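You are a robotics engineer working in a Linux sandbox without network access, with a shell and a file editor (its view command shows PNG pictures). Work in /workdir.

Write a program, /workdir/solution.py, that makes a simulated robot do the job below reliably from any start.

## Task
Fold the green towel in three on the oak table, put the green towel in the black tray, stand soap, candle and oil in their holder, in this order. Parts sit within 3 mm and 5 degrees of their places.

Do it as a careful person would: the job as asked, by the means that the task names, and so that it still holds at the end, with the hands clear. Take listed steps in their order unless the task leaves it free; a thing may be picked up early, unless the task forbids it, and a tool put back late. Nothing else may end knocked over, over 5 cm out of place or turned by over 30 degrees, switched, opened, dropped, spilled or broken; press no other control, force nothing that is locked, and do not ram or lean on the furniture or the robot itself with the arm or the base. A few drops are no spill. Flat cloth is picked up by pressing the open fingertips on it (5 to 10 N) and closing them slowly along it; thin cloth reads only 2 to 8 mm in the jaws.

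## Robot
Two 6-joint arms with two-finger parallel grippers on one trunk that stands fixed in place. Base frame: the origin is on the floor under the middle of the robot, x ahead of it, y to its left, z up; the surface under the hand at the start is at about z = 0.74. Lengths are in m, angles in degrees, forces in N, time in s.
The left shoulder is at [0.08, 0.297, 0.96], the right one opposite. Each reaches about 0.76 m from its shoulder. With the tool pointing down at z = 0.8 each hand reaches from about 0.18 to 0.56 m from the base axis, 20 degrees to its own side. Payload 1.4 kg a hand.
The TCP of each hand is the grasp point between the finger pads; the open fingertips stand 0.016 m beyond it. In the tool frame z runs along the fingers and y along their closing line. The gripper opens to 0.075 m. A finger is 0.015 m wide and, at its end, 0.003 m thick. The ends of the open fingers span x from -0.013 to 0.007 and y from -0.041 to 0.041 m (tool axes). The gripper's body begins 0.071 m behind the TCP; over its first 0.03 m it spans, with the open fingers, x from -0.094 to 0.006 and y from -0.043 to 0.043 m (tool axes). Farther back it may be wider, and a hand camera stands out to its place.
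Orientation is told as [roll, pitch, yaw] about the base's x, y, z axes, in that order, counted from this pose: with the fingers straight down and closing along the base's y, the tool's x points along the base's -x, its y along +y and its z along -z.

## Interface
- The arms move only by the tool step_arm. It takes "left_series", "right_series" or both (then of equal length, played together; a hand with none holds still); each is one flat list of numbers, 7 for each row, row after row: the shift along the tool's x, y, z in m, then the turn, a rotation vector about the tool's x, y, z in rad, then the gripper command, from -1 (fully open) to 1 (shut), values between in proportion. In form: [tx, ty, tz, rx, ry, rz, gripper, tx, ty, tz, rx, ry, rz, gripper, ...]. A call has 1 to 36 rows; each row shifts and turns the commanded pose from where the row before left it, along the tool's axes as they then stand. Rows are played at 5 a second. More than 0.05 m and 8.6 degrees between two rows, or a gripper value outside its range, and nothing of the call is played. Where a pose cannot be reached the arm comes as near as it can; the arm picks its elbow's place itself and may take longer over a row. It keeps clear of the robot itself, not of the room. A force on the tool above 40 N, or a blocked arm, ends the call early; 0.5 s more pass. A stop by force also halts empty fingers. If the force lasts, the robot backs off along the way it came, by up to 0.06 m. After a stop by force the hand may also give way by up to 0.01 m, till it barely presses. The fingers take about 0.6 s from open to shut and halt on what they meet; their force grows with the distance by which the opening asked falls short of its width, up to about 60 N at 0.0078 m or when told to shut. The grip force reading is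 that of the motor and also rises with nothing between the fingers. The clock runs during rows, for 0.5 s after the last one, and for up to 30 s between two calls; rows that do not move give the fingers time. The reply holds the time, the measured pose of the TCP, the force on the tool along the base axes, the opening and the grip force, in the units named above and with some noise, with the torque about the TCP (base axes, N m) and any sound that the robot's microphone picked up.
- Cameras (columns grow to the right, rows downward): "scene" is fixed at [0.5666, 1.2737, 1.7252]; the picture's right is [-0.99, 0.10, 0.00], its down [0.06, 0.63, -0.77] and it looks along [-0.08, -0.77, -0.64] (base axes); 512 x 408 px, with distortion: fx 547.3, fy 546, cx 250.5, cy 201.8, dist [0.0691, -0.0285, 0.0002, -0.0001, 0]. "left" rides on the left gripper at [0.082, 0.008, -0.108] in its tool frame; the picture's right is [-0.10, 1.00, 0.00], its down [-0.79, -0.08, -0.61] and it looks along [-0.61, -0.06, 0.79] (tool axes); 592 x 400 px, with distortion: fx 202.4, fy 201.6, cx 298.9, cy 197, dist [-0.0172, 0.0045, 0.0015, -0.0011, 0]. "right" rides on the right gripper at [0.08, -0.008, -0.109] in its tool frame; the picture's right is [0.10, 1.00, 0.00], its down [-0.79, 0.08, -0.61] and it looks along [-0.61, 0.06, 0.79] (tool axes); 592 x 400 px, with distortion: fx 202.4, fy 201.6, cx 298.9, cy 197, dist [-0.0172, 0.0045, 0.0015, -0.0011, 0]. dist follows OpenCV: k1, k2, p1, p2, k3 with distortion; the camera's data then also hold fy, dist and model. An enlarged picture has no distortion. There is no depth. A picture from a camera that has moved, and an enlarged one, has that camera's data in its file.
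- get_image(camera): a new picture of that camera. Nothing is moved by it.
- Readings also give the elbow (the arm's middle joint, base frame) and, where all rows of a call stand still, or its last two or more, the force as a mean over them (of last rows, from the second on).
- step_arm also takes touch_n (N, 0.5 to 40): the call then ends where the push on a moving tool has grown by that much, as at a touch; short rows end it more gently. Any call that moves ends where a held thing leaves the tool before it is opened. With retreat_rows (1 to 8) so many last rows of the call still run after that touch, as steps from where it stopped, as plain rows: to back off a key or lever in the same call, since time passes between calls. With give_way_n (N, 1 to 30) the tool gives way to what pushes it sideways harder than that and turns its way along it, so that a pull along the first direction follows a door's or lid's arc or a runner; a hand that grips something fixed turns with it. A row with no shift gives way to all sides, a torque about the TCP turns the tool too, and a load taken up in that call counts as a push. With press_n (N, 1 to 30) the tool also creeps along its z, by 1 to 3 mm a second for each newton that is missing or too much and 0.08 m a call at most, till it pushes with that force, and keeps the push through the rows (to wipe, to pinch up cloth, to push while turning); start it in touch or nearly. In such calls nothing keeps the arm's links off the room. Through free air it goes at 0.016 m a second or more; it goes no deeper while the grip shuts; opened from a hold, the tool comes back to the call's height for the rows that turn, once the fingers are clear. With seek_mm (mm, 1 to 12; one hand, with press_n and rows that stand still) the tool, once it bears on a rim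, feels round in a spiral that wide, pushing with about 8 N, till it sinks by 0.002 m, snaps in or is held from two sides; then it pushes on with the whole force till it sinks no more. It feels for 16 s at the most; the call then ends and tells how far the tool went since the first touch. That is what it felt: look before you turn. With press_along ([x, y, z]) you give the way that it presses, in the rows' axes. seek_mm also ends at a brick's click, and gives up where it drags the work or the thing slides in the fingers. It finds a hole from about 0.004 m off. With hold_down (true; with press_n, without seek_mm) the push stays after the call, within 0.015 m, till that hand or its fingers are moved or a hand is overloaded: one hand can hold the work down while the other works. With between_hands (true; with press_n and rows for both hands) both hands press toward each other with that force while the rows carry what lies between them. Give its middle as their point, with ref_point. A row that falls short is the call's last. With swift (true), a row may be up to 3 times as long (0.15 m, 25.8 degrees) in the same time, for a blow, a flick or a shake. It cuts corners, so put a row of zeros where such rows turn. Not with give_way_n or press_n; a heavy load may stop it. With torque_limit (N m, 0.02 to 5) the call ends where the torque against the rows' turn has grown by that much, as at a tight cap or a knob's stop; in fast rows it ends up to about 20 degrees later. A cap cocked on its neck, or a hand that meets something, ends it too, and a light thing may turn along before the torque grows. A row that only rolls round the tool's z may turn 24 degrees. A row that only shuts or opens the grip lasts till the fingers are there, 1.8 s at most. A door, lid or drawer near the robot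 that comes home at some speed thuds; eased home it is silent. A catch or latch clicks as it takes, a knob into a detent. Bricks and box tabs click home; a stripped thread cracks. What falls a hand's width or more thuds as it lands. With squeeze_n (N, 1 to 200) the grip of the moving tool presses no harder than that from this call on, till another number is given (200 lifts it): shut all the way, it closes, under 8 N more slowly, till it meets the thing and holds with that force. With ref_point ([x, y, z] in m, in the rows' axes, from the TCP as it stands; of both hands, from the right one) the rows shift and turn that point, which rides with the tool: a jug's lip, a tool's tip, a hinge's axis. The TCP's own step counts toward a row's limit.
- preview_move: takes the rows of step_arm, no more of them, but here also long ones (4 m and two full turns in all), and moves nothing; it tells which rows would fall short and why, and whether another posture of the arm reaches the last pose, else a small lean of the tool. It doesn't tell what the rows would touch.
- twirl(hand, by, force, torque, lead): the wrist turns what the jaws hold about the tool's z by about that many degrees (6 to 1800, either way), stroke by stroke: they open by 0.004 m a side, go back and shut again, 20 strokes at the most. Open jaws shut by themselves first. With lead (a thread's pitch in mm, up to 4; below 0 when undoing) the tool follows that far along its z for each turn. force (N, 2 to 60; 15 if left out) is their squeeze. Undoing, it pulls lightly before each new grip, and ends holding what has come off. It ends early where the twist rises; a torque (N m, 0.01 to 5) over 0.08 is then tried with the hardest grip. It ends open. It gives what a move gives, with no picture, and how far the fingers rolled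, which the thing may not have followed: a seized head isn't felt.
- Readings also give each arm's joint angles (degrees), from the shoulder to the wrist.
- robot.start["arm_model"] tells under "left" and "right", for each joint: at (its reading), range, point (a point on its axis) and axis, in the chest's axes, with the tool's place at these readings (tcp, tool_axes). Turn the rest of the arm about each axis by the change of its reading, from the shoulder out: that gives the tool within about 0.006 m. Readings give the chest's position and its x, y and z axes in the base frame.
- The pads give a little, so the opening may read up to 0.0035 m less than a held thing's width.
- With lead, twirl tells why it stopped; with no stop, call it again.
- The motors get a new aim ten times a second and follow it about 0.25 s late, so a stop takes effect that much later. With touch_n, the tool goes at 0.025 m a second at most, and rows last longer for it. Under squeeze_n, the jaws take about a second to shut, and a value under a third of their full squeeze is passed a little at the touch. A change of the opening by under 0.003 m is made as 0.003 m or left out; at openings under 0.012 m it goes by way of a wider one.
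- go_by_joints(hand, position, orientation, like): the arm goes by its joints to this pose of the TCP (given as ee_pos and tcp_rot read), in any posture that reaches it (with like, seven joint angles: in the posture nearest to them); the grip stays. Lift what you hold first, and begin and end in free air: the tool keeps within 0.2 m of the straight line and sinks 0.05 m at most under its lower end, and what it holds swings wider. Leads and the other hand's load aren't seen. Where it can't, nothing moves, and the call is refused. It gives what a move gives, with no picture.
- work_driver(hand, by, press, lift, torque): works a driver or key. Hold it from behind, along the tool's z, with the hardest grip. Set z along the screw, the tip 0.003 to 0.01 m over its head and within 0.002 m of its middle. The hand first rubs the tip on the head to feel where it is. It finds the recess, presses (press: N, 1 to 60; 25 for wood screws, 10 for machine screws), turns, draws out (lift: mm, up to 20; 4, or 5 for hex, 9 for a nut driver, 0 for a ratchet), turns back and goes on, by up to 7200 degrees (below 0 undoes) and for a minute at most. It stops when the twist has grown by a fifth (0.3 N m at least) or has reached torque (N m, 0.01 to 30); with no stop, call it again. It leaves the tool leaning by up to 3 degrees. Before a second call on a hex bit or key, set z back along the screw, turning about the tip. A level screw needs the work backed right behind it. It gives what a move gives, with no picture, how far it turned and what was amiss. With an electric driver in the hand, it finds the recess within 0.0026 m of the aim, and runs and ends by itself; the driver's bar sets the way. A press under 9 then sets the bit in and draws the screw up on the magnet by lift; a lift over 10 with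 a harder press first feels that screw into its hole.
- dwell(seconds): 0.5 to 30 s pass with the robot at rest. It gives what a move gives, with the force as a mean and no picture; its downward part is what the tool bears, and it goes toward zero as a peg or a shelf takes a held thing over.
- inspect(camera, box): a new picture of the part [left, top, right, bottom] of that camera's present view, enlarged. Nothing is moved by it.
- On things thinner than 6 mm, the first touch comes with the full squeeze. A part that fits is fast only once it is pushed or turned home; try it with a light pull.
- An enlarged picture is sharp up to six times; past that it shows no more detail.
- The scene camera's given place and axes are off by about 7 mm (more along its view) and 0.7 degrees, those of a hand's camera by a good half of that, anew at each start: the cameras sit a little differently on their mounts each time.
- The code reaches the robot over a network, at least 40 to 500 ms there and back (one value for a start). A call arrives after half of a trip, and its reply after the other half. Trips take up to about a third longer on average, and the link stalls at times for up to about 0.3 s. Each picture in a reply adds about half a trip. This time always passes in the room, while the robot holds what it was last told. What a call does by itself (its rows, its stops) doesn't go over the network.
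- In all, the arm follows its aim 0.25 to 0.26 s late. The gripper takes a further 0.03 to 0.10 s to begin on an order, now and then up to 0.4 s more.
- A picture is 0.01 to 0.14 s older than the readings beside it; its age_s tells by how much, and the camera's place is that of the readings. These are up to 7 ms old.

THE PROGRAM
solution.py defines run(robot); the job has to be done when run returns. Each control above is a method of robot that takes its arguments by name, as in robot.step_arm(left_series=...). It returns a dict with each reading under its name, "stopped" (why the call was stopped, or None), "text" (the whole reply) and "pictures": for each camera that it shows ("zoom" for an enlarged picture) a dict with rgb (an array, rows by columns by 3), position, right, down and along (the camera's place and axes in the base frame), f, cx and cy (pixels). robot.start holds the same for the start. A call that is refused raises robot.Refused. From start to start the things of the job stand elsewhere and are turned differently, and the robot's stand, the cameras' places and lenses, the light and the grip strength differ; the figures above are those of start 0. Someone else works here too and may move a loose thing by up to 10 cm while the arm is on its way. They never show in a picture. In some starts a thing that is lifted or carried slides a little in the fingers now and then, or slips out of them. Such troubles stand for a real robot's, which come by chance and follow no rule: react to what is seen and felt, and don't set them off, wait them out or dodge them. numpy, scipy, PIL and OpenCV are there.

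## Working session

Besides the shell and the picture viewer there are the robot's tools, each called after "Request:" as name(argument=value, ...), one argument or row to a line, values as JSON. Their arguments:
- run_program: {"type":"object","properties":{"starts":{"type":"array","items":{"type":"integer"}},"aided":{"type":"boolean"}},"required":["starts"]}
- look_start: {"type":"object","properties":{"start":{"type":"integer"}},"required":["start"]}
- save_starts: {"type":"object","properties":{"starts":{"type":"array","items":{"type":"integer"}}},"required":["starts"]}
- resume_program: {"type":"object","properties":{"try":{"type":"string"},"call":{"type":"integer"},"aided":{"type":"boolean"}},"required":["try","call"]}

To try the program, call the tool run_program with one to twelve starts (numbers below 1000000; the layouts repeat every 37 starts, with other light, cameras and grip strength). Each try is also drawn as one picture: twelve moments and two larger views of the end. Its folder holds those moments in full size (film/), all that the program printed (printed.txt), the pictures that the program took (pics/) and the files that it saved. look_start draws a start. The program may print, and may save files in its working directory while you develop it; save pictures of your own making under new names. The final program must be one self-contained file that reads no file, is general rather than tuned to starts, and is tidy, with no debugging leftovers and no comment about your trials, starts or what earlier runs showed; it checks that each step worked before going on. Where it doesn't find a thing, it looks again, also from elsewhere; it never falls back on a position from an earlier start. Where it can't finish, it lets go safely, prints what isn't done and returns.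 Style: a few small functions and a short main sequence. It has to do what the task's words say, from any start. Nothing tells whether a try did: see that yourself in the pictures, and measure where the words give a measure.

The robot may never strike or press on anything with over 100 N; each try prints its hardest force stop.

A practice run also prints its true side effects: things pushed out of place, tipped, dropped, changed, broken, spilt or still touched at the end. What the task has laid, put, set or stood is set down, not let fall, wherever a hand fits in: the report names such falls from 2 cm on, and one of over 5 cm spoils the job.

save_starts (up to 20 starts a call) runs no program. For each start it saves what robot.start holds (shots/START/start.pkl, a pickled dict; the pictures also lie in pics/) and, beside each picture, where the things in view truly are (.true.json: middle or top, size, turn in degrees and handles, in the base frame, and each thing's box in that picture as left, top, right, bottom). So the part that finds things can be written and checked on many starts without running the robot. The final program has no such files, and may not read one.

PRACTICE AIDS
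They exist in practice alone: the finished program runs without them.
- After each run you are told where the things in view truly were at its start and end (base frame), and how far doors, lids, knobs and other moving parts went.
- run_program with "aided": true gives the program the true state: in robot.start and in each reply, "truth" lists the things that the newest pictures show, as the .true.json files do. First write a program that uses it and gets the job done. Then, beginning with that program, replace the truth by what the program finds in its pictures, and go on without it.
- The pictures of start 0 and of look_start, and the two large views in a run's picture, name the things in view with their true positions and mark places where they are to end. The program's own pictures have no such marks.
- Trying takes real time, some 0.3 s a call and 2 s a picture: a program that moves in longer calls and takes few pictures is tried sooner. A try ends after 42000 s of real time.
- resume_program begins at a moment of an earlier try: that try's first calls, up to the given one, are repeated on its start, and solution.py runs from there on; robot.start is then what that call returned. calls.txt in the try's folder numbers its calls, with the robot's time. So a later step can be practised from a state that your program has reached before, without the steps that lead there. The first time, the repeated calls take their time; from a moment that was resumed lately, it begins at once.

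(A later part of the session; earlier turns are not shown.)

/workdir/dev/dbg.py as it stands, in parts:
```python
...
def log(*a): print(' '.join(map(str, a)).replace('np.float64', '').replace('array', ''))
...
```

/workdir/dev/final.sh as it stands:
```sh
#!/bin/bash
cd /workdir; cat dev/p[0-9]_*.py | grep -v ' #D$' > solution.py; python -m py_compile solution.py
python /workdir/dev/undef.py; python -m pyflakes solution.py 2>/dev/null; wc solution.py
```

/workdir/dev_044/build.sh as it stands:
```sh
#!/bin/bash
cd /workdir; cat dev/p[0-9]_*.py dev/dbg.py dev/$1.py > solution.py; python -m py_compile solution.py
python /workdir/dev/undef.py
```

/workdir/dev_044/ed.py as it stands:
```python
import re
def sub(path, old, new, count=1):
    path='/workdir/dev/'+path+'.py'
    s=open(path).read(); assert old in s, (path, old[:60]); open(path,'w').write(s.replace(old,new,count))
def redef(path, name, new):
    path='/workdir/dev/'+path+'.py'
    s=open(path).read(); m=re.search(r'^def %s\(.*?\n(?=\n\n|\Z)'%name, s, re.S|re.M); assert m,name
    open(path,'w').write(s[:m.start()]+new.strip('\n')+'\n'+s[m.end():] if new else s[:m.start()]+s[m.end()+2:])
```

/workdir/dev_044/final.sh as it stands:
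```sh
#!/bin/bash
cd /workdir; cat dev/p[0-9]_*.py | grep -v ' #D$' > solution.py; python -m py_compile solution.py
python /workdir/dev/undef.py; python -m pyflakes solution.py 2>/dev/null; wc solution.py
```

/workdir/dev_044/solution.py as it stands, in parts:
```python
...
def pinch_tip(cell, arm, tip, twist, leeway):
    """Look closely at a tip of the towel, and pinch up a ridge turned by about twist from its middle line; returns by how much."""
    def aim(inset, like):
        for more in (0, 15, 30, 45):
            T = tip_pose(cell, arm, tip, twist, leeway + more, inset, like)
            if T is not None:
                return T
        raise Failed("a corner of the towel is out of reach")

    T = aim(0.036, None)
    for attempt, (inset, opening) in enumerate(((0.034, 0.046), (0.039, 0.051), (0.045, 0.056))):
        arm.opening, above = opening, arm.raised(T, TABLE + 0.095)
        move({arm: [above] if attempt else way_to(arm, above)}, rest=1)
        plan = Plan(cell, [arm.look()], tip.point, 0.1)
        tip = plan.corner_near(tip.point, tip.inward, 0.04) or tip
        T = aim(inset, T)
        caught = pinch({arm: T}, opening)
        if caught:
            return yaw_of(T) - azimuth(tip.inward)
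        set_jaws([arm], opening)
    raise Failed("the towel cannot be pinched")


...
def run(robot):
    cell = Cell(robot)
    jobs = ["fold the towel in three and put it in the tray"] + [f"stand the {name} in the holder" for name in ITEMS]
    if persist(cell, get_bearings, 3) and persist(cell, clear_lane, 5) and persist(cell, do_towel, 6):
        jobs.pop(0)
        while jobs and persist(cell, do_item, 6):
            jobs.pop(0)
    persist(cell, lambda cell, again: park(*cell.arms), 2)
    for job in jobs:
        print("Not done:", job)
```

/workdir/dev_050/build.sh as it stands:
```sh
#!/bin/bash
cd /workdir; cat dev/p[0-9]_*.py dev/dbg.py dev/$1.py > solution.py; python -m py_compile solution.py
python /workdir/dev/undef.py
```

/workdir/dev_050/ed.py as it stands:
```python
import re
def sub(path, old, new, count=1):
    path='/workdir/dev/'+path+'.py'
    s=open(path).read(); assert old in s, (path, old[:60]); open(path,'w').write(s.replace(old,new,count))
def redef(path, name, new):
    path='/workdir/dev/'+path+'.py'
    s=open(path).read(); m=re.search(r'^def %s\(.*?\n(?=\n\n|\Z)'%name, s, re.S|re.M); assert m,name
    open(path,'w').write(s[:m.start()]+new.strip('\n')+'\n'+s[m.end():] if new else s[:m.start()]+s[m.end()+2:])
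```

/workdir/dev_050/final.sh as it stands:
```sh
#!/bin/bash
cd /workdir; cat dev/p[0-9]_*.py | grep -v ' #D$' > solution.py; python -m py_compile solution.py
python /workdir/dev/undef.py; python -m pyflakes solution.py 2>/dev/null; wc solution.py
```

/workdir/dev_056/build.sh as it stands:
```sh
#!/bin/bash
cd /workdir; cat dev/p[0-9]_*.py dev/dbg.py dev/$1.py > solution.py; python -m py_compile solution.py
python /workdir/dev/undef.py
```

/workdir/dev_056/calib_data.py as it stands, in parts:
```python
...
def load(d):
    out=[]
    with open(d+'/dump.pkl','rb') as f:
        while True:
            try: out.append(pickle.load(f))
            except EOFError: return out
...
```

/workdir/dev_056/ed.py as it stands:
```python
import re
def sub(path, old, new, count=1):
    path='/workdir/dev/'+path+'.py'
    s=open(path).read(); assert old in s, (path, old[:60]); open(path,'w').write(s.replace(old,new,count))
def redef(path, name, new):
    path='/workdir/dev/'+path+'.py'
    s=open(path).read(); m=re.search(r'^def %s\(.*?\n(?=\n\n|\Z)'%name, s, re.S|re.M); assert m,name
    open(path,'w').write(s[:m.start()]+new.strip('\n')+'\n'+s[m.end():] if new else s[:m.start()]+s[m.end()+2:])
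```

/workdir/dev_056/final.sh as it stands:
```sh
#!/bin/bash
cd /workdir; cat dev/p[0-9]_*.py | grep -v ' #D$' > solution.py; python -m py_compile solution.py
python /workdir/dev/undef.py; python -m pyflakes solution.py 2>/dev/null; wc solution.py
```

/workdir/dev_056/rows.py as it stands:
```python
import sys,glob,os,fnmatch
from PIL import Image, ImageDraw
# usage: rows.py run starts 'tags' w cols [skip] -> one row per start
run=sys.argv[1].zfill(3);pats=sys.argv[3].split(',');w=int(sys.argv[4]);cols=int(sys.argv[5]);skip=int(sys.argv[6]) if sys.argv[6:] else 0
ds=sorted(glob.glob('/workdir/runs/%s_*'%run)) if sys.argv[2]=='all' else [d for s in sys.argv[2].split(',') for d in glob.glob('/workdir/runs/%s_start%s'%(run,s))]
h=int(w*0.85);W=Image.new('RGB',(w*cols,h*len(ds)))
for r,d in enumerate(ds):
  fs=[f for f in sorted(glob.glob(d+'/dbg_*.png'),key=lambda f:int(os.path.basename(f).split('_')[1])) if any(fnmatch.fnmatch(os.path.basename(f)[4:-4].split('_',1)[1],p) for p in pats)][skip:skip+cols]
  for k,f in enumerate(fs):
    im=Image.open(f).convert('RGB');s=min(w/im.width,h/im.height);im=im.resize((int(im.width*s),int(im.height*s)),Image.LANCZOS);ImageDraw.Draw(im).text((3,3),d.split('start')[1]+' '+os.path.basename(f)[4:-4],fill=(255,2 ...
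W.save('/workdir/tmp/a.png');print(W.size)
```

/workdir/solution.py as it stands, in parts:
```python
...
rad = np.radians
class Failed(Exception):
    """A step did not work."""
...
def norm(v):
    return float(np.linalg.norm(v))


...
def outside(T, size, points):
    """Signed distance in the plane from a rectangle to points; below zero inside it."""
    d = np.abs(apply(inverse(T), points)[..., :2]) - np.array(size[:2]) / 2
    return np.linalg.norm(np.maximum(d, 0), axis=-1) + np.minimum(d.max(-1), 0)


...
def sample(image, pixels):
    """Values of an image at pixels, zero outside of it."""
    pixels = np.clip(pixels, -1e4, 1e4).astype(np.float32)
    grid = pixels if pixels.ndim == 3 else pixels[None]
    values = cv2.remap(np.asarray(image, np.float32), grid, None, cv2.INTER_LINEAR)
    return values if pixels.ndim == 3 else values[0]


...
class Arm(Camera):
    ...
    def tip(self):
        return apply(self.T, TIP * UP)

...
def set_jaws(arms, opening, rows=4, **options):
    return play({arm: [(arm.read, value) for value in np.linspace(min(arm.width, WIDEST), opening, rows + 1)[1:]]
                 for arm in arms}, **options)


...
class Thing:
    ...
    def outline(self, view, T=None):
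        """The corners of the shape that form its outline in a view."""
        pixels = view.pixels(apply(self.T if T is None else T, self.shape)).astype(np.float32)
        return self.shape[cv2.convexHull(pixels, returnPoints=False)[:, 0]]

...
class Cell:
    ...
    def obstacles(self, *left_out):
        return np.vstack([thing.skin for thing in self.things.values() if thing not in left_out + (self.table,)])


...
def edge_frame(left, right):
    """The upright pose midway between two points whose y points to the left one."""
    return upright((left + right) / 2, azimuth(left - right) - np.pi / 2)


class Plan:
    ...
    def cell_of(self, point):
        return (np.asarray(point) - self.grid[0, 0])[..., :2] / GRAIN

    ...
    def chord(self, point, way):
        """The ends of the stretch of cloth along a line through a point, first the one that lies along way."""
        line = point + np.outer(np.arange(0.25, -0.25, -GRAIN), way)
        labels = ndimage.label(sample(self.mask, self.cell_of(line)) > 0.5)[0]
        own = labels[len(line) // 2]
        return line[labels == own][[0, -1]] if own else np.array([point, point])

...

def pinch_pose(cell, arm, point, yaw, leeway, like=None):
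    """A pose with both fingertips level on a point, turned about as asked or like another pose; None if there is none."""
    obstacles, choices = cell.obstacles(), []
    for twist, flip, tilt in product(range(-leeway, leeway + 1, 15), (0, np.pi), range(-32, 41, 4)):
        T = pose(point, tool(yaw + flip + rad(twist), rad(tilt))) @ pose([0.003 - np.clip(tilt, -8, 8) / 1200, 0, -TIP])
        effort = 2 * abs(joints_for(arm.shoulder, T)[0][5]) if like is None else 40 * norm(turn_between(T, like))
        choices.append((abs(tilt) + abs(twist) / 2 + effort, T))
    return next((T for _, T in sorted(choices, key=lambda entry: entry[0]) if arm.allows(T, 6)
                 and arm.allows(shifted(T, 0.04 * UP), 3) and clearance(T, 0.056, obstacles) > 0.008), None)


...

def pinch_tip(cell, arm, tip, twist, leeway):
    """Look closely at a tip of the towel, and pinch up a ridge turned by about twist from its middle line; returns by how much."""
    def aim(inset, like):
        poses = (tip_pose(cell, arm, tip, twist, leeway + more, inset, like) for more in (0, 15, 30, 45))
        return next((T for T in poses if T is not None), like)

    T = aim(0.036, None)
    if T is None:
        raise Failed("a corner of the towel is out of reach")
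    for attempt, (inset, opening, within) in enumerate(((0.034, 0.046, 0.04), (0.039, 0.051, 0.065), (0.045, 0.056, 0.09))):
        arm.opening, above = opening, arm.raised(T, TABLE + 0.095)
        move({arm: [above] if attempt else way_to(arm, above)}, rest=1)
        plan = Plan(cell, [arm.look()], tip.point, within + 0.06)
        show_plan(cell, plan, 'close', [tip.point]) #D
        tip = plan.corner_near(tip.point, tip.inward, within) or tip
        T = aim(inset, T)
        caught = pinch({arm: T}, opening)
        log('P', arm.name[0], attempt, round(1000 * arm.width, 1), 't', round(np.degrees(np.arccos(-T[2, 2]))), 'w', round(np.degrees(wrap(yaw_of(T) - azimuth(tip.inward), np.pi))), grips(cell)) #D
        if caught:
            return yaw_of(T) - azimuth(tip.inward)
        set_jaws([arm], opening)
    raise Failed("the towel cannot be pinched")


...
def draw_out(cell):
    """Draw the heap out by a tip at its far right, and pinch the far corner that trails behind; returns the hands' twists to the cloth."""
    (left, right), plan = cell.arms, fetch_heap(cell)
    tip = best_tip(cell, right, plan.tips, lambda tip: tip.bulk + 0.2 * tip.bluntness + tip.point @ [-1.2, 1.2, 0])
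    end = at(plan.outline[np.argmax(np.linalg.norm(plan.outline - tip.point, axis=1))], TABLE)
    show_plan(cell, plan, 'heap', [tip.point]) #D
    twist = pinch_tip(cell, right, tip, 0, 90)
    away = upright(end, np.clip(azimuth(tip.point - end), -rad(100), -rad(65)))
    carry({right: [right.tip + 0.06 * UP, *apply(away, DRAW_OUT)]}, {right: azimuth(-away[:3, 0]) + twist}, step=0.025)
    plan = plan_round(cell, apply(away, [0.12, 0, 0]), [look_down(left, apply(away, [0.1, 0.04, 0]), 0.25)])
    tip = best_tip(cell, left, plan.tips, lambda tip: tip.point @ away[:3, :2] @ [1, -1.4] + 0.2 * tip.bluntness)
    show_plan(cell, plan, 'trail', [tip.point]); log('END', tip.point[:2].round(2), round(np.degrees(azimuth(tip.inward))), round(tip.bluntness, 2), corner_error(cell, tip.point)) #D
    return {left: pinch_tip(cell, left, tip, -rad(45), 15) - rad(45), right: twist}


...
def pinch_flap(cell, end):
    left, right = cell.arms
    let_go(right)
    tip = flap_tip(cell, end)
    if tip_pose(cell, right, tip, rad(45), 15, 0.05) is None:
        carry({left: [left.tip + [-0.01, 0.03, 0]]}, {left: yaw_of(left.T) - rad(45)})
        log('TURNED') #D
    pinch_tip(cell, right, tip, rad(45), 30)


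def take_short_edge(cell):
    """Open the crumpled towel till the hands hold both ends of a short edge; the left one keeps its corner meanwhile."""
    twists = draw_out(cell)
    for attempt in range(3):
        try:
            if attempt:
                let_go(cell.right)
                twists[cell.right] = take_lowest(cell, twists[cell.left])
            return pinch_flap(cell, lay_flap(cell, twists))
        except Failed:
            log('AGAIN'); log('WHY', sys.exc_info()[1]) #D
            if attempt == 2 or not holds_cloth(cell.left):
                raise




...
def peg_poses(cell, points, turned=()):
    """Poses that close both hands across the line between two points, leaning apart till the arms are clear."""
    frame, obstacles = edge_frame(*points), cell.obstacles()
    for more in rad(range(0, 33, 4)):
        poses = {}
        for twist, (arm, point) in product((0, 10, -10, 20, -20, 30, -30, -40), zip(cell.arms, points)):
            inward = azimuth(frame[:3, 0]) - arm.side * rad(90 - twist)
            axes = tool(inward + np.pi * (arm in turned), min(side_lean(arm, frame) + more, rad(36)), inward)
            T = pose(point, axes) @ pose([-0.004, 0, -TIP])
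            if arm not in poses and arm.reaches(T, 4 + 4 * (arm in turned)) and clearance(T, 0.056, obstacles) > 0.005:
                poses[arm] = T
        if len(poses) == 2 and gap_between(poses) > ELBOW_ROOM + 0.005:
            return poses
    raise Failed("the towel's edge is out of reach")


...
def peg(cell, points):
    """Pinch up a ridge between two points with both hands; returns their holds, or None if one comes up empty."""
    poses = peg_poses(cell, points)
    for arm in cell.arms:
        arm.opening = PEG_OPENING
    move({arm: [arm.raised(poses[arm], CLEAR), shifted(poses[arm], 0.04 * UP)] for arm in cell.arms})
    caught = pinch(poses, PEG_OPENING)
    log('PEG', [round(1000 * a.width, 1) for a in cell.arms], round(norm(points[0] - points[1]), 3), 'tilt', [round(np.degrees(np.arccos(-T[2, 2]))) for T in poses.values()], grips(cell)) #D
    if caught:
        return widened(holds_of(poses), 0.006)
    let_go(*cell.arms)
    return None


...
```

View /workdir/tmp/a.png

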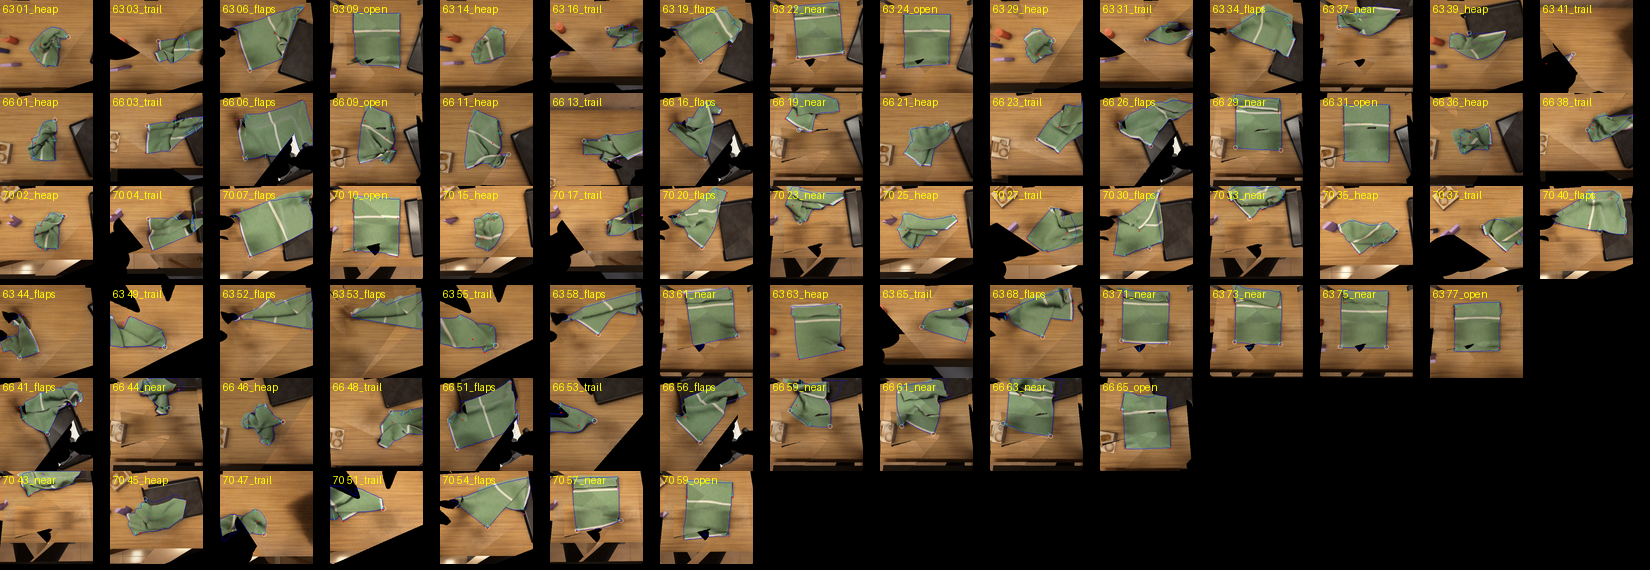

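```bash
cd /workdir; for s in 63 66 70; do grep -E "^P r" runs/060_start$s/log.txt | awk '{printf "%s ", $4}'; echo; done; for s in 60 66 71; do echo == $s; sed -n '/^TRY 0/,/^FAILED/p' runs/060_start$s/log.txt | grep -E "^(P |END|S |TROUBLE|LANE|SLIDE|OFF)" | head -8 | cut -c1-150; done; python dev/rows.py 60 60,66,71 heap,close,trail,flaps,hang,open,fail 210 8; grep -n -A8 "^def outside" dev/p0_core.py; grep -n -A5 "def obstacles" dev/p4_cell.py
```

```text
6.2 5.1 8.6 3.9 6.2 10.1 4.7 0.0 0.0 0.0 6.6 8.6 4.3 7.4 5.5 
5.4 5.4 2.4 6.2 8.2 5.4 6.2 9.6 6.7 9.9 2.9 
7.2 5.7 5.1 5.1 3.3 6.9 8.1 9.9 4.8 4.2 3.9 
== 60
SLIDE right [ 0.459 -0.371] [ 0.312 -0.104] 0.024
P r 0 4.2 t 0 w 0 r:c2@43
END [ 0.39 -0.22] -130 0.31 [ 0  0 -2]
P l 0 0.0 t 40 w -90 r:c2@39
P l 1 0.0 t 40 w 80 r:c2@39
P l 2 0.0 t 40 w 78 r:c2@39
TROUBLE the towel cannot be pinched
== 66
SLIDE left [0.442 0.169] [0.38 0.12] 0.031
P r 0 5.4 t 40 w 30 r:c2@18
END [0.43 0.17] -120 0.31 [-3  0 -1]
P l 0 5.6 t 0 w -45 l:c1@37 r:c2@15
S 439 l:c1@35 r:c2@15
P r 0 5.4 t 0 w 15 l:c1@37 r:c0@41
S 201 l:c1@34 r:c0@41
S 217 l:c1@32 r:c0@58
== 71
SLIDE right [ 0.488 -0.229] [ 0.331 -0.072] 0.026
P r 0 10.7 t 0 w 0 r:c2@78
END [ 0.38 -0.21] -127 0.34 [ 1 -4 -7]
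P l 0 7.8 t 40 w 75 l:c0@23 r:c2@73
S 427 l:c0@22 r:c2@73
OFF 0.031
END [ 0.35 -0.21] 85 0.23 [10 -5  1]
P r 0 7.3 t 0 w 0 l:c0@23 r:c2@21
(1680, 534)
96:def outside(T, size, points):
97-    """Signed distance in the plane from a rectangle to points; below zero inside it."""
98-    d = np.abs(apply(inverse(T), points)[..., :2]) - np.array(size[:2]) / 2
99-    return np.linalg.norm(np.maximum(d, 0), axis=-1) + np.minimum(d.max(-1), 0)
100-
101-
102-def ring(radius, z, centre=(0, 0), count=32):
103-    a = np.linspace(0, 2 * np.pi, count, endpoint=False)
104-    return np.column_stack([centre[0] + radius * np.cos(a), centre[1] + radius * np.sin(a), np.full(count, z)])
23:    def obstacles(self, *left_out):
24-        return np.vstack([thing.skin for thing in self.things.values() if thing not in left_out + (self.table,)])
25-
26-
27-def way_to(arm, T):
28-    """Poses that lead up from the table, across above all things, and down to a pose."""
```

View /workdir/tmp/a.png

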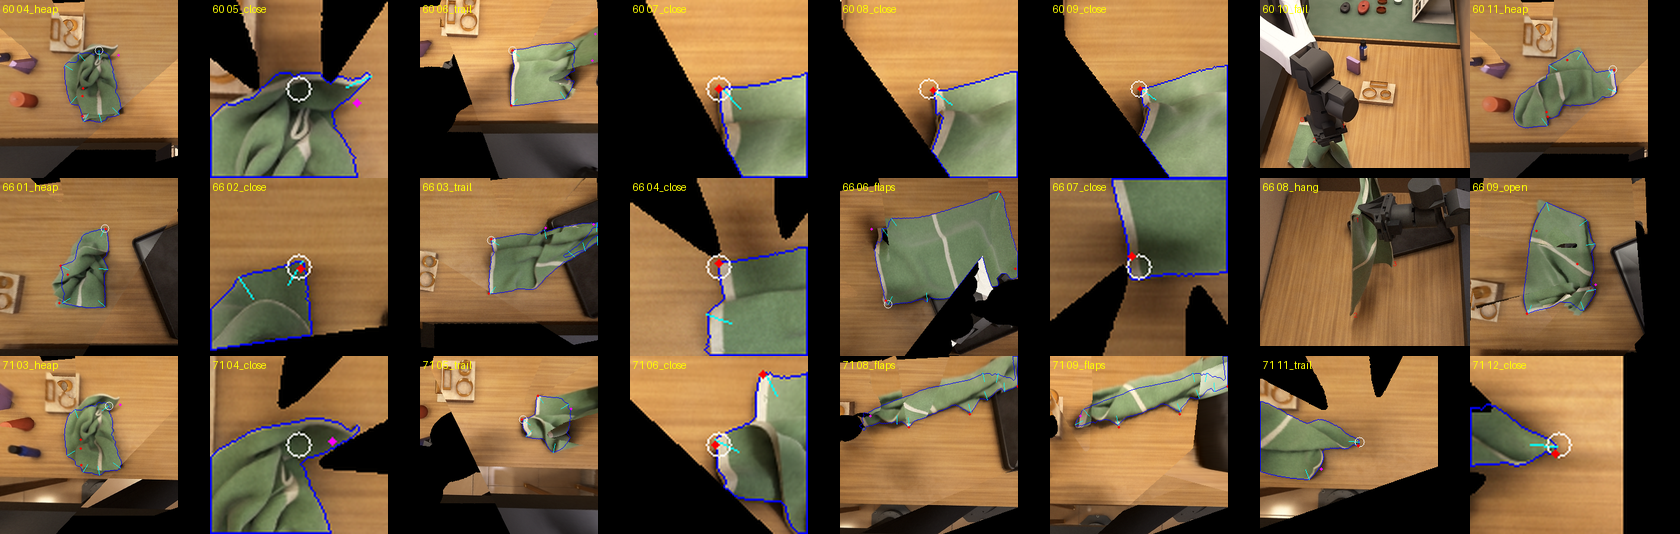

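```bash
cd /workdir; python - <<'EOF'
import glob,re,collections
H=collections.defaultdict(lambda:[0,0]);G=collections.defaultdict(lambda:[0,0])
for p in sorted(glob.glob('runs/0[456]*/log.txt')):
    if int(p[5:8])<45 or p[5:8] in('058','059'): continue
    P=[];res=None
    for l in open(p):
        w=l.split()
        if l.startswith('P ') and float(w[3])>1.7: P.append((w[1],int(w[5]),int(w[7])))
        if l.startswith('TROUBLE'): res=0; break
        if l.startswith('PEG'): res=1; break
    if res is None: continue
    if len(P)>=3: H[(P[2][1]>=16,P[2][2])][res]+=1
    if len(P)>=2: G[(P[1][1]>=16,P[1][2])][res]+=1
print('flap',sorted(H.items())); print('left',sorted(G.items()))
EOF
grep -h -B1 "does not lie folded in three" runs/060*/log.txt | grep ^PACK | cut -c1-200;  grep -h ^PACK runs/060*/log.txt | sed -E 's/^PACK \[ *([0-9.]+) +([0-9.]+) *\] ([0-9.]+).*\]\], ([0-9.]+),.*/\1x\2 \3 \4;/' | tr '\n' ' '; python dev/t53.py 60 'folded in three|lie flat' near,open,first,pack,packside 260
```

```text
flap [((False, 0), [1, 0]), ((False, 15), [1, 1]), ((False, 30), [0, 2]), ((False, 45), [1, 34]), ((True, 45), [1, 28])]
left [((False, -60), [1, 5]), ((False, -45), [6, 33]), ((False, -30), [1, 11]), ((True, -60), [0, 7]), ((True, -45), [3, 8]), ((True, -30), [1, 1]), ((True, 75), [1, 0])]
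PACK [0.31  0.202] 0.92 ([[148, 0, 3], [-148, 0, 3], [-156, 83, 6], [134, 120, 8]], 0.39, 0.765)
PACK [0.314 0.203] 0.89 ([[148, 0, 3], [-148, 0, 3], [-160, 89, 6], [135, 120, 8]], 0.39, 0.783)
0.303x0.179 0.97 0.37; 0.303x0.183 0.97 0.38; 0.304x0.172 0.97 0.35; 0.309x0.176 0.96 0.36; 0.304x0.174 0.96 0.34; 0.302x0.178 0.97 0.36; 0.3x0.178 0.94 0.36; 0.302x0.192 0.89 0.38; 0.318x0.18 0.94 0.38; 0.303x0.181 0.96 0.36; 0.302x0.174 0.98 0.36; 0.302x0.172 0.97 0.36; 0.301x0.171 0.97 0.34; 0.31x0.202 0.92 0.39; 0.301x0.188 0.96 0.36; 0.302x0.178 0.96 0.35; 0.314x0.182 0.94 0.37; 0.3x0.186 0.97 0.36; 0.3x0.18 0.95 0.36; 0.304x0.178 0.94 0.36; 0.298x0.172 0.98 0.35; 0.314x0.203 0.89 0.39; 0.31x0.18 0.92 0.35; (1040, 1300, 3)
```

View /workdir/tmp/a.png

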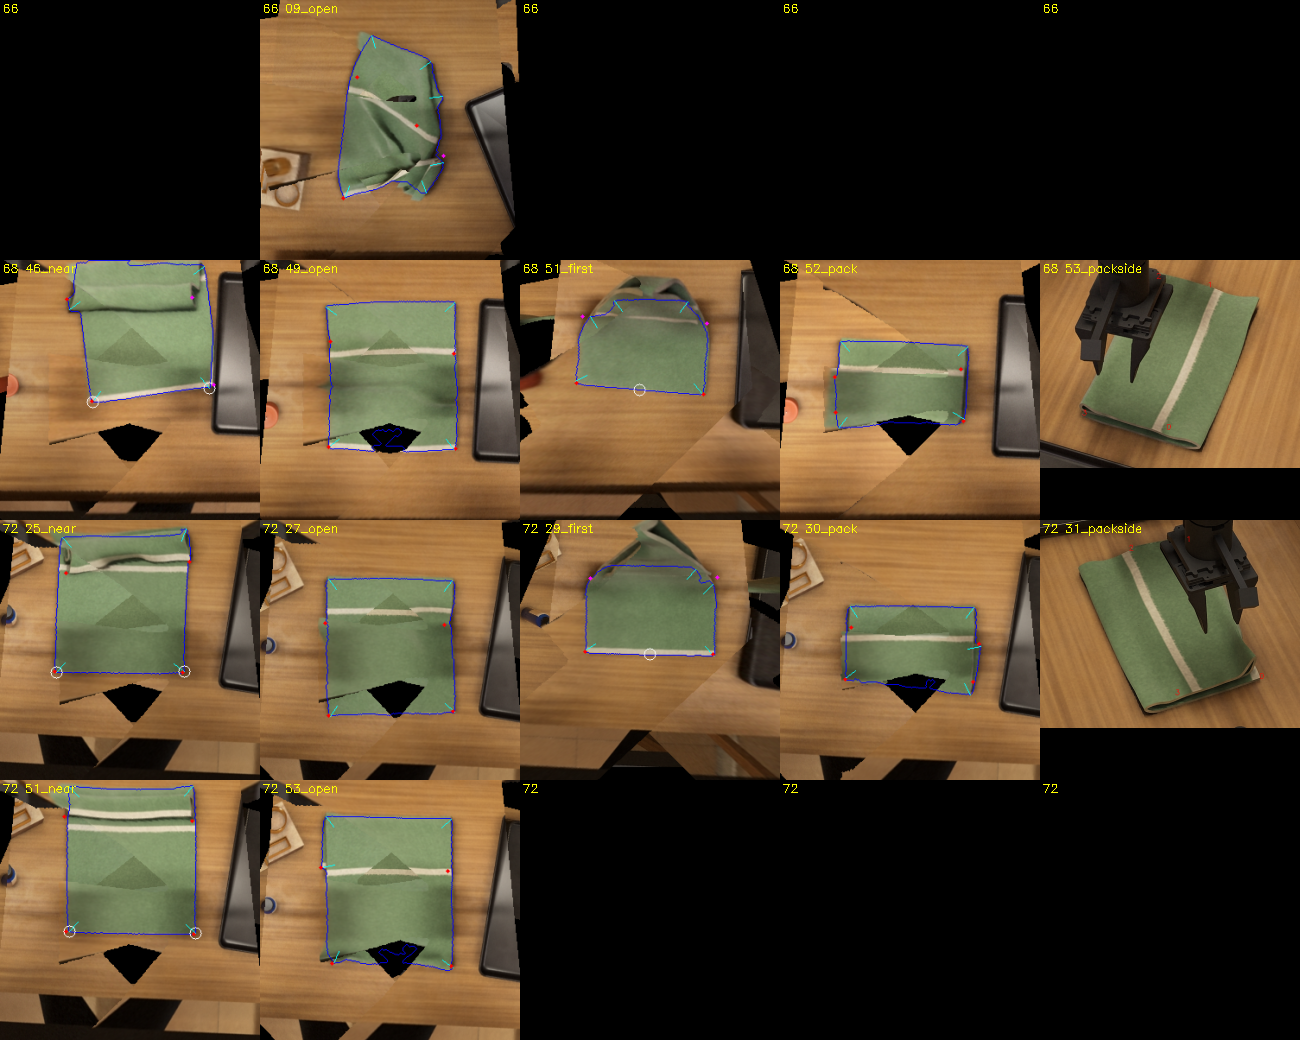

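```bash
cd /workdir; grep -h -B1 "TROUBLE the towel does not lie flat" runs/060_start72/log.txt | cut -c1-200; grep -h -A3 ^STRIPE runs/060_start{68,72}/log.txt | grep -E "^(STRIPE|PEG|FIRST)" | cut -c1-130; grep -h ^STRIPE runs/05*/log.txt runs/06*/log.txt | python -c "
import sys,re,numpy as np
R=[]
for l in sys.stdin:
    v=[float(x) for x in re.findall(r'\[([^\[\]]*)\]',l)[1].split()]
    R.append((round(v[2]-v[3],3),round(max(abs(v[0]-v[2]),abs(v[1]-v[3])),3)))
print(len(R),sorted(r for r in R if (abs(r[0]-.296)>0.008 or r[1]>0.012) and r[0]>0.24))"
```

```text
STRIPE [0.208 0.   ] -1 [ 0.144 -0.038  0.144 -0.144] [[218, 161, 3], [210, -134, 3], [-3, 133, 3], [-11, -142, 3]]
TROUBLE the towel does not lie flat
STRIPE [0.22 0.  ] -2 [ 0.14  -0.154  0.142 -0.15 ] [[1, 143, 3], [-18, -140, 3], [221, 149, 3], [208, -143, 3]]
STRIPE [0.22 0.  ] 0 [ 0.142 -0.154  0.138 -0.154] [[246, 138, 3], [216, -149, 3], [-31, 138, 6], [-30, -148, 8]]
STRIPE [0.208 0.   ] 2 [ 0.146 -0.15   0.142 -0.154] [[231, 139, 3], [205, -148, 3], [-13, 142, 6], [-15, -152, 8]]
STRIPE [0.208 0.   ] -1 [ 0.136 -0.154  0.142 -0.148] [[218, 144, 3], [216, -149, 3], [-25, 138, 3], [-30, -137, 3]]
STRIPE [0.222 0.   ] 2 [ 0.148 -0.146  0.146 -0.144] [[258, 165, 3], [222, -125, 3], [-23, 142, 5], [-28, -144, 4]]
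STRIPE [0.208 0.   ] 0 [ 0.148 -0.148  0.148 -0.144] [[182, 149, 3], [178, -127, 3], [-32, 142, 3], [-22, -146, 5]]
STRIPE [0.208 0.   ] -1 [ 0.144 -0.038  0.144 -0.144] [[218, 161, 3], [210, -134, 3], [-3, 133, 3], [-11, -142, 3]]
STRIPE [0.218 0.   ] 0 [ 0.144 -0.15   0.144 -0.15 ] [[-9, 148, 3], [11, -137, 3], [211, 148, 3], [213, -149, 3]]
130 [(0.252, 0.126), (0.258, 0.028), (0.268, 0.114), (0.274, 0.01), (0.276, 0.006), (0.28, 0.018), (0.28, 0.022), (0.282, 0.004), (0.284, 0.002), (0.284, 0.004), (0.284, 0.008), (0.284, 0.01), (0.286, 0.002), (0.286, 0.002), (0.286, 0.002), (0.286, 0.002), (0.286, 0.004), (0.286, 0.004), (0.286, 0.006), (0.286, 0.008), (0.286, 0.01), (0.288, 0.002), (0.288, 0.002), (0.288, 0.002), (0.288, 0.002), (0.288, 0.002), (0.288, 0.002), (0.288, 0.002), (0.288, 0.004), (0.288, 0.004), (0.288, 0.004), (0.288, 0.004), (0.288, 0.004), (0.288, 0.006), (0.288, 0.006), (0.288, 0.008), (0.288, 0.008), (0.288, 0.008), (0.288, 0.01), (0.288, 0.032), (0.288, 0.106), (0.29, 0.066)]
```

```bash
cd /workdir/dev; python - <<'EOF'
from ed import *
sub('p5_towel','''        labels = ndimage.label(sample(self.mask, self.cell_of(line)) > 0.5)[0]
        own = labels[len(line) // 2]
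        return line[labels == own][[0, -1]] if own else np.array([point, point])''','''        cloth, unseen = (sample(image, self.cell_of(line)) > 0.499 for image in (self.mask, self.unseen))
        labels = ndimage.label(cloth | unseen)[0]
        own = cloth & (labels == labels[len(line) // 2])
        return line[own][[0, -1]] if own.any() else np.array([point, point])''')
sub('p5_towel','''def pinch_pose(cell, arm, point, yaw, leeway, like=None):
    """A pose with both fingertips level on a point, turned about as asked or like another pose; None if there is none."""
''','''def near_rim(cell, point):
    """Whether a pinch at a point might catch the rim of the tray or the holder under the cloth."""
    return any(abs(outside(thing.T, thing.size, point)) < 0.032 for thing in (cell.tray, cell.holder))


def pinch_pose(cell, arm, point, yaw, leeway, like=None):
    """A pose with both fingertips level on a point, turned about as asked or like another pose; None if there is none."""
    if near_rim(cell, point):
        return None
''')
sub('p7_fold','''    frame, obstacles = edge_frame(*points), cell.obstacles()
''','''    frame, obstacles = edge_frame(*points), cell.obstacles()
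''')
sub('p7_fold','''    poses = peg_poses(cell, points)
''','''    if any(near_rim(cell, point) for point in points):
        raise Failed("the towel's edge lies on a rim")
    poses = peg_poses(cell, points)
''')
sub('p5_towel','np.argmax(np.linalg.norm(plan.outline - tip.point, axis=1))]','np.argmax(np.linalg.norm(plan.outline - tip.point, axis=1) + 0.3 * plan.outline[:, 1])]')
sub('p5_towel','def pinch_tip(cell, arm, tip, twist, leeway):','def pinch_tip(cell, arm, tip, twist, leeway, within=0.04):')
sub('p5_towel','for attempt, (inset, opening, within) in enumerate(((0.034, 0.046, 0.04), (0.039, 0.051, 0.065), (0.045, 0.056, 0.09))):','for attempt, (inset, opening) in enumerate(((0.034, 0.046), (0.039, 0.051), (0.045, 0.056))):')
sub('p5_towel','''        set_jaws([arm], opening)
    raise Failed("the towel cannot''','''        set_jaws([arm], opening)
        within += 0.025
    raise Failed("the towel cannot''')
sub('p5_towel','twist = pinch_tip(cell, right, tip, 0, 90)','twist = pinch_tip(cell, right, tip, 0, 90, 0.09)')
sub('p5_towel','pinch_tip(cell, right, tip, rad(45), 30)','pinch_tip(cell, right, tip, rad(45), 15)')
sub('p5_towel','''    for attempt in range(3):
        try:
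            if attempt:''','''    for again in (False, True):
        try:
            if again:''')
sub('p5_towel','if attempt == 2 or not','if again or not')
sub('x20','do_towel, 6','do_towel, 10')
EOF
./build.sh x20; cd ..; cp -r dev dev_060; python - <<'EOF'
# how near do the pegs at the thirds and the scoop come to the rims, over all layouts?
import glob,re,pickle,numpy as np,sys
src=open('/workdir/solution.py').read(); g={}; exec(src,g)
seen={}
for d in sorted(glob.glob('/workdir/runs/0[456]*_start*')):
    try: L=open(d+'/log.txt').read(); st=pickle.load(open(d+'/state_clear.pkl','rb'))
    except Exception: continue
    m=re.search(r'LANE \[ *(\S+) +(\S+) *\] (\S+)',L)
    if not m: continue
    lane=g['upright']([float(m[1]),float(m[2]),0.74],np.radians(float(m[3])))
    pts=g['apply'](lane,[[0.12,s*0.125,0] for s in (1,-1)])
    seen[int(d.split('start')[1])%37]=[round(float(g['outside'](st['things'][k],g[z],pts).min()),3) for k,z in (('tray','TRAY_SIZE'),('holder','HOLDER_SIZE'))]
print(len(seen),sorted(min(v) for v in seen.values())[:8], 'missing',sorted(set(range(37))-set(seen)))
EOF
```

```text
36 [0.048, 0.048, 0.066, 0.067, 0.072, 0.075, 0.078, 0.081] missing [36]
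```

```bash
cd /workdir; dev/final.sh; python - <<'EOF'
import re,ast
s=open('/workdir/solution.py').read(); t=ast.parse(s)
names=[n.name for n in ast.walk(t) if isinstance(n,(ast.FunctionDef,ast.ClassDef))]
for n in t.body:
    if isinstance(n,ast.Assign): names+=[x.id for tg in n.targets for x in ast.walk(tg) if isinstance(x,ast.Name)]
    if isinstance(n,(ast.Import,ast.ImportFrom)): names+=[a.asname or a.name for a in n.names]
print('unused',[n for n in names if len(re.findall(r'\b%s\b'%n,s))<2])
print([l for l in s.splitlines() if re.search(r'extra|log\(|open\(|pickle|truth',l)])
print([l.strip() for l in s.splitlines() if '#' in l and '-----' not in l])
EOF
```

```text
  2282  13998 109453 solution.py
unused ['TRAY_FLOOR', 'TRAY_RIM']
['                "towel": lambda: (h > 38) & (h < 170) & (np.log(cv2.merge(self.smooth) + 0.02) @ [-0.62, 1, -0.38] > 0.06),', '    old, new = (shown * np.minimum(np.linalg.norm(np.gradient(np.log(cv2.merge(view.smooth) + 0.05), axis=(0, 1)), axis=(0, 3)), 0.12)']
['# Ways of the fingertips, as pairs of distance along the lane or the tray, and height.']
```

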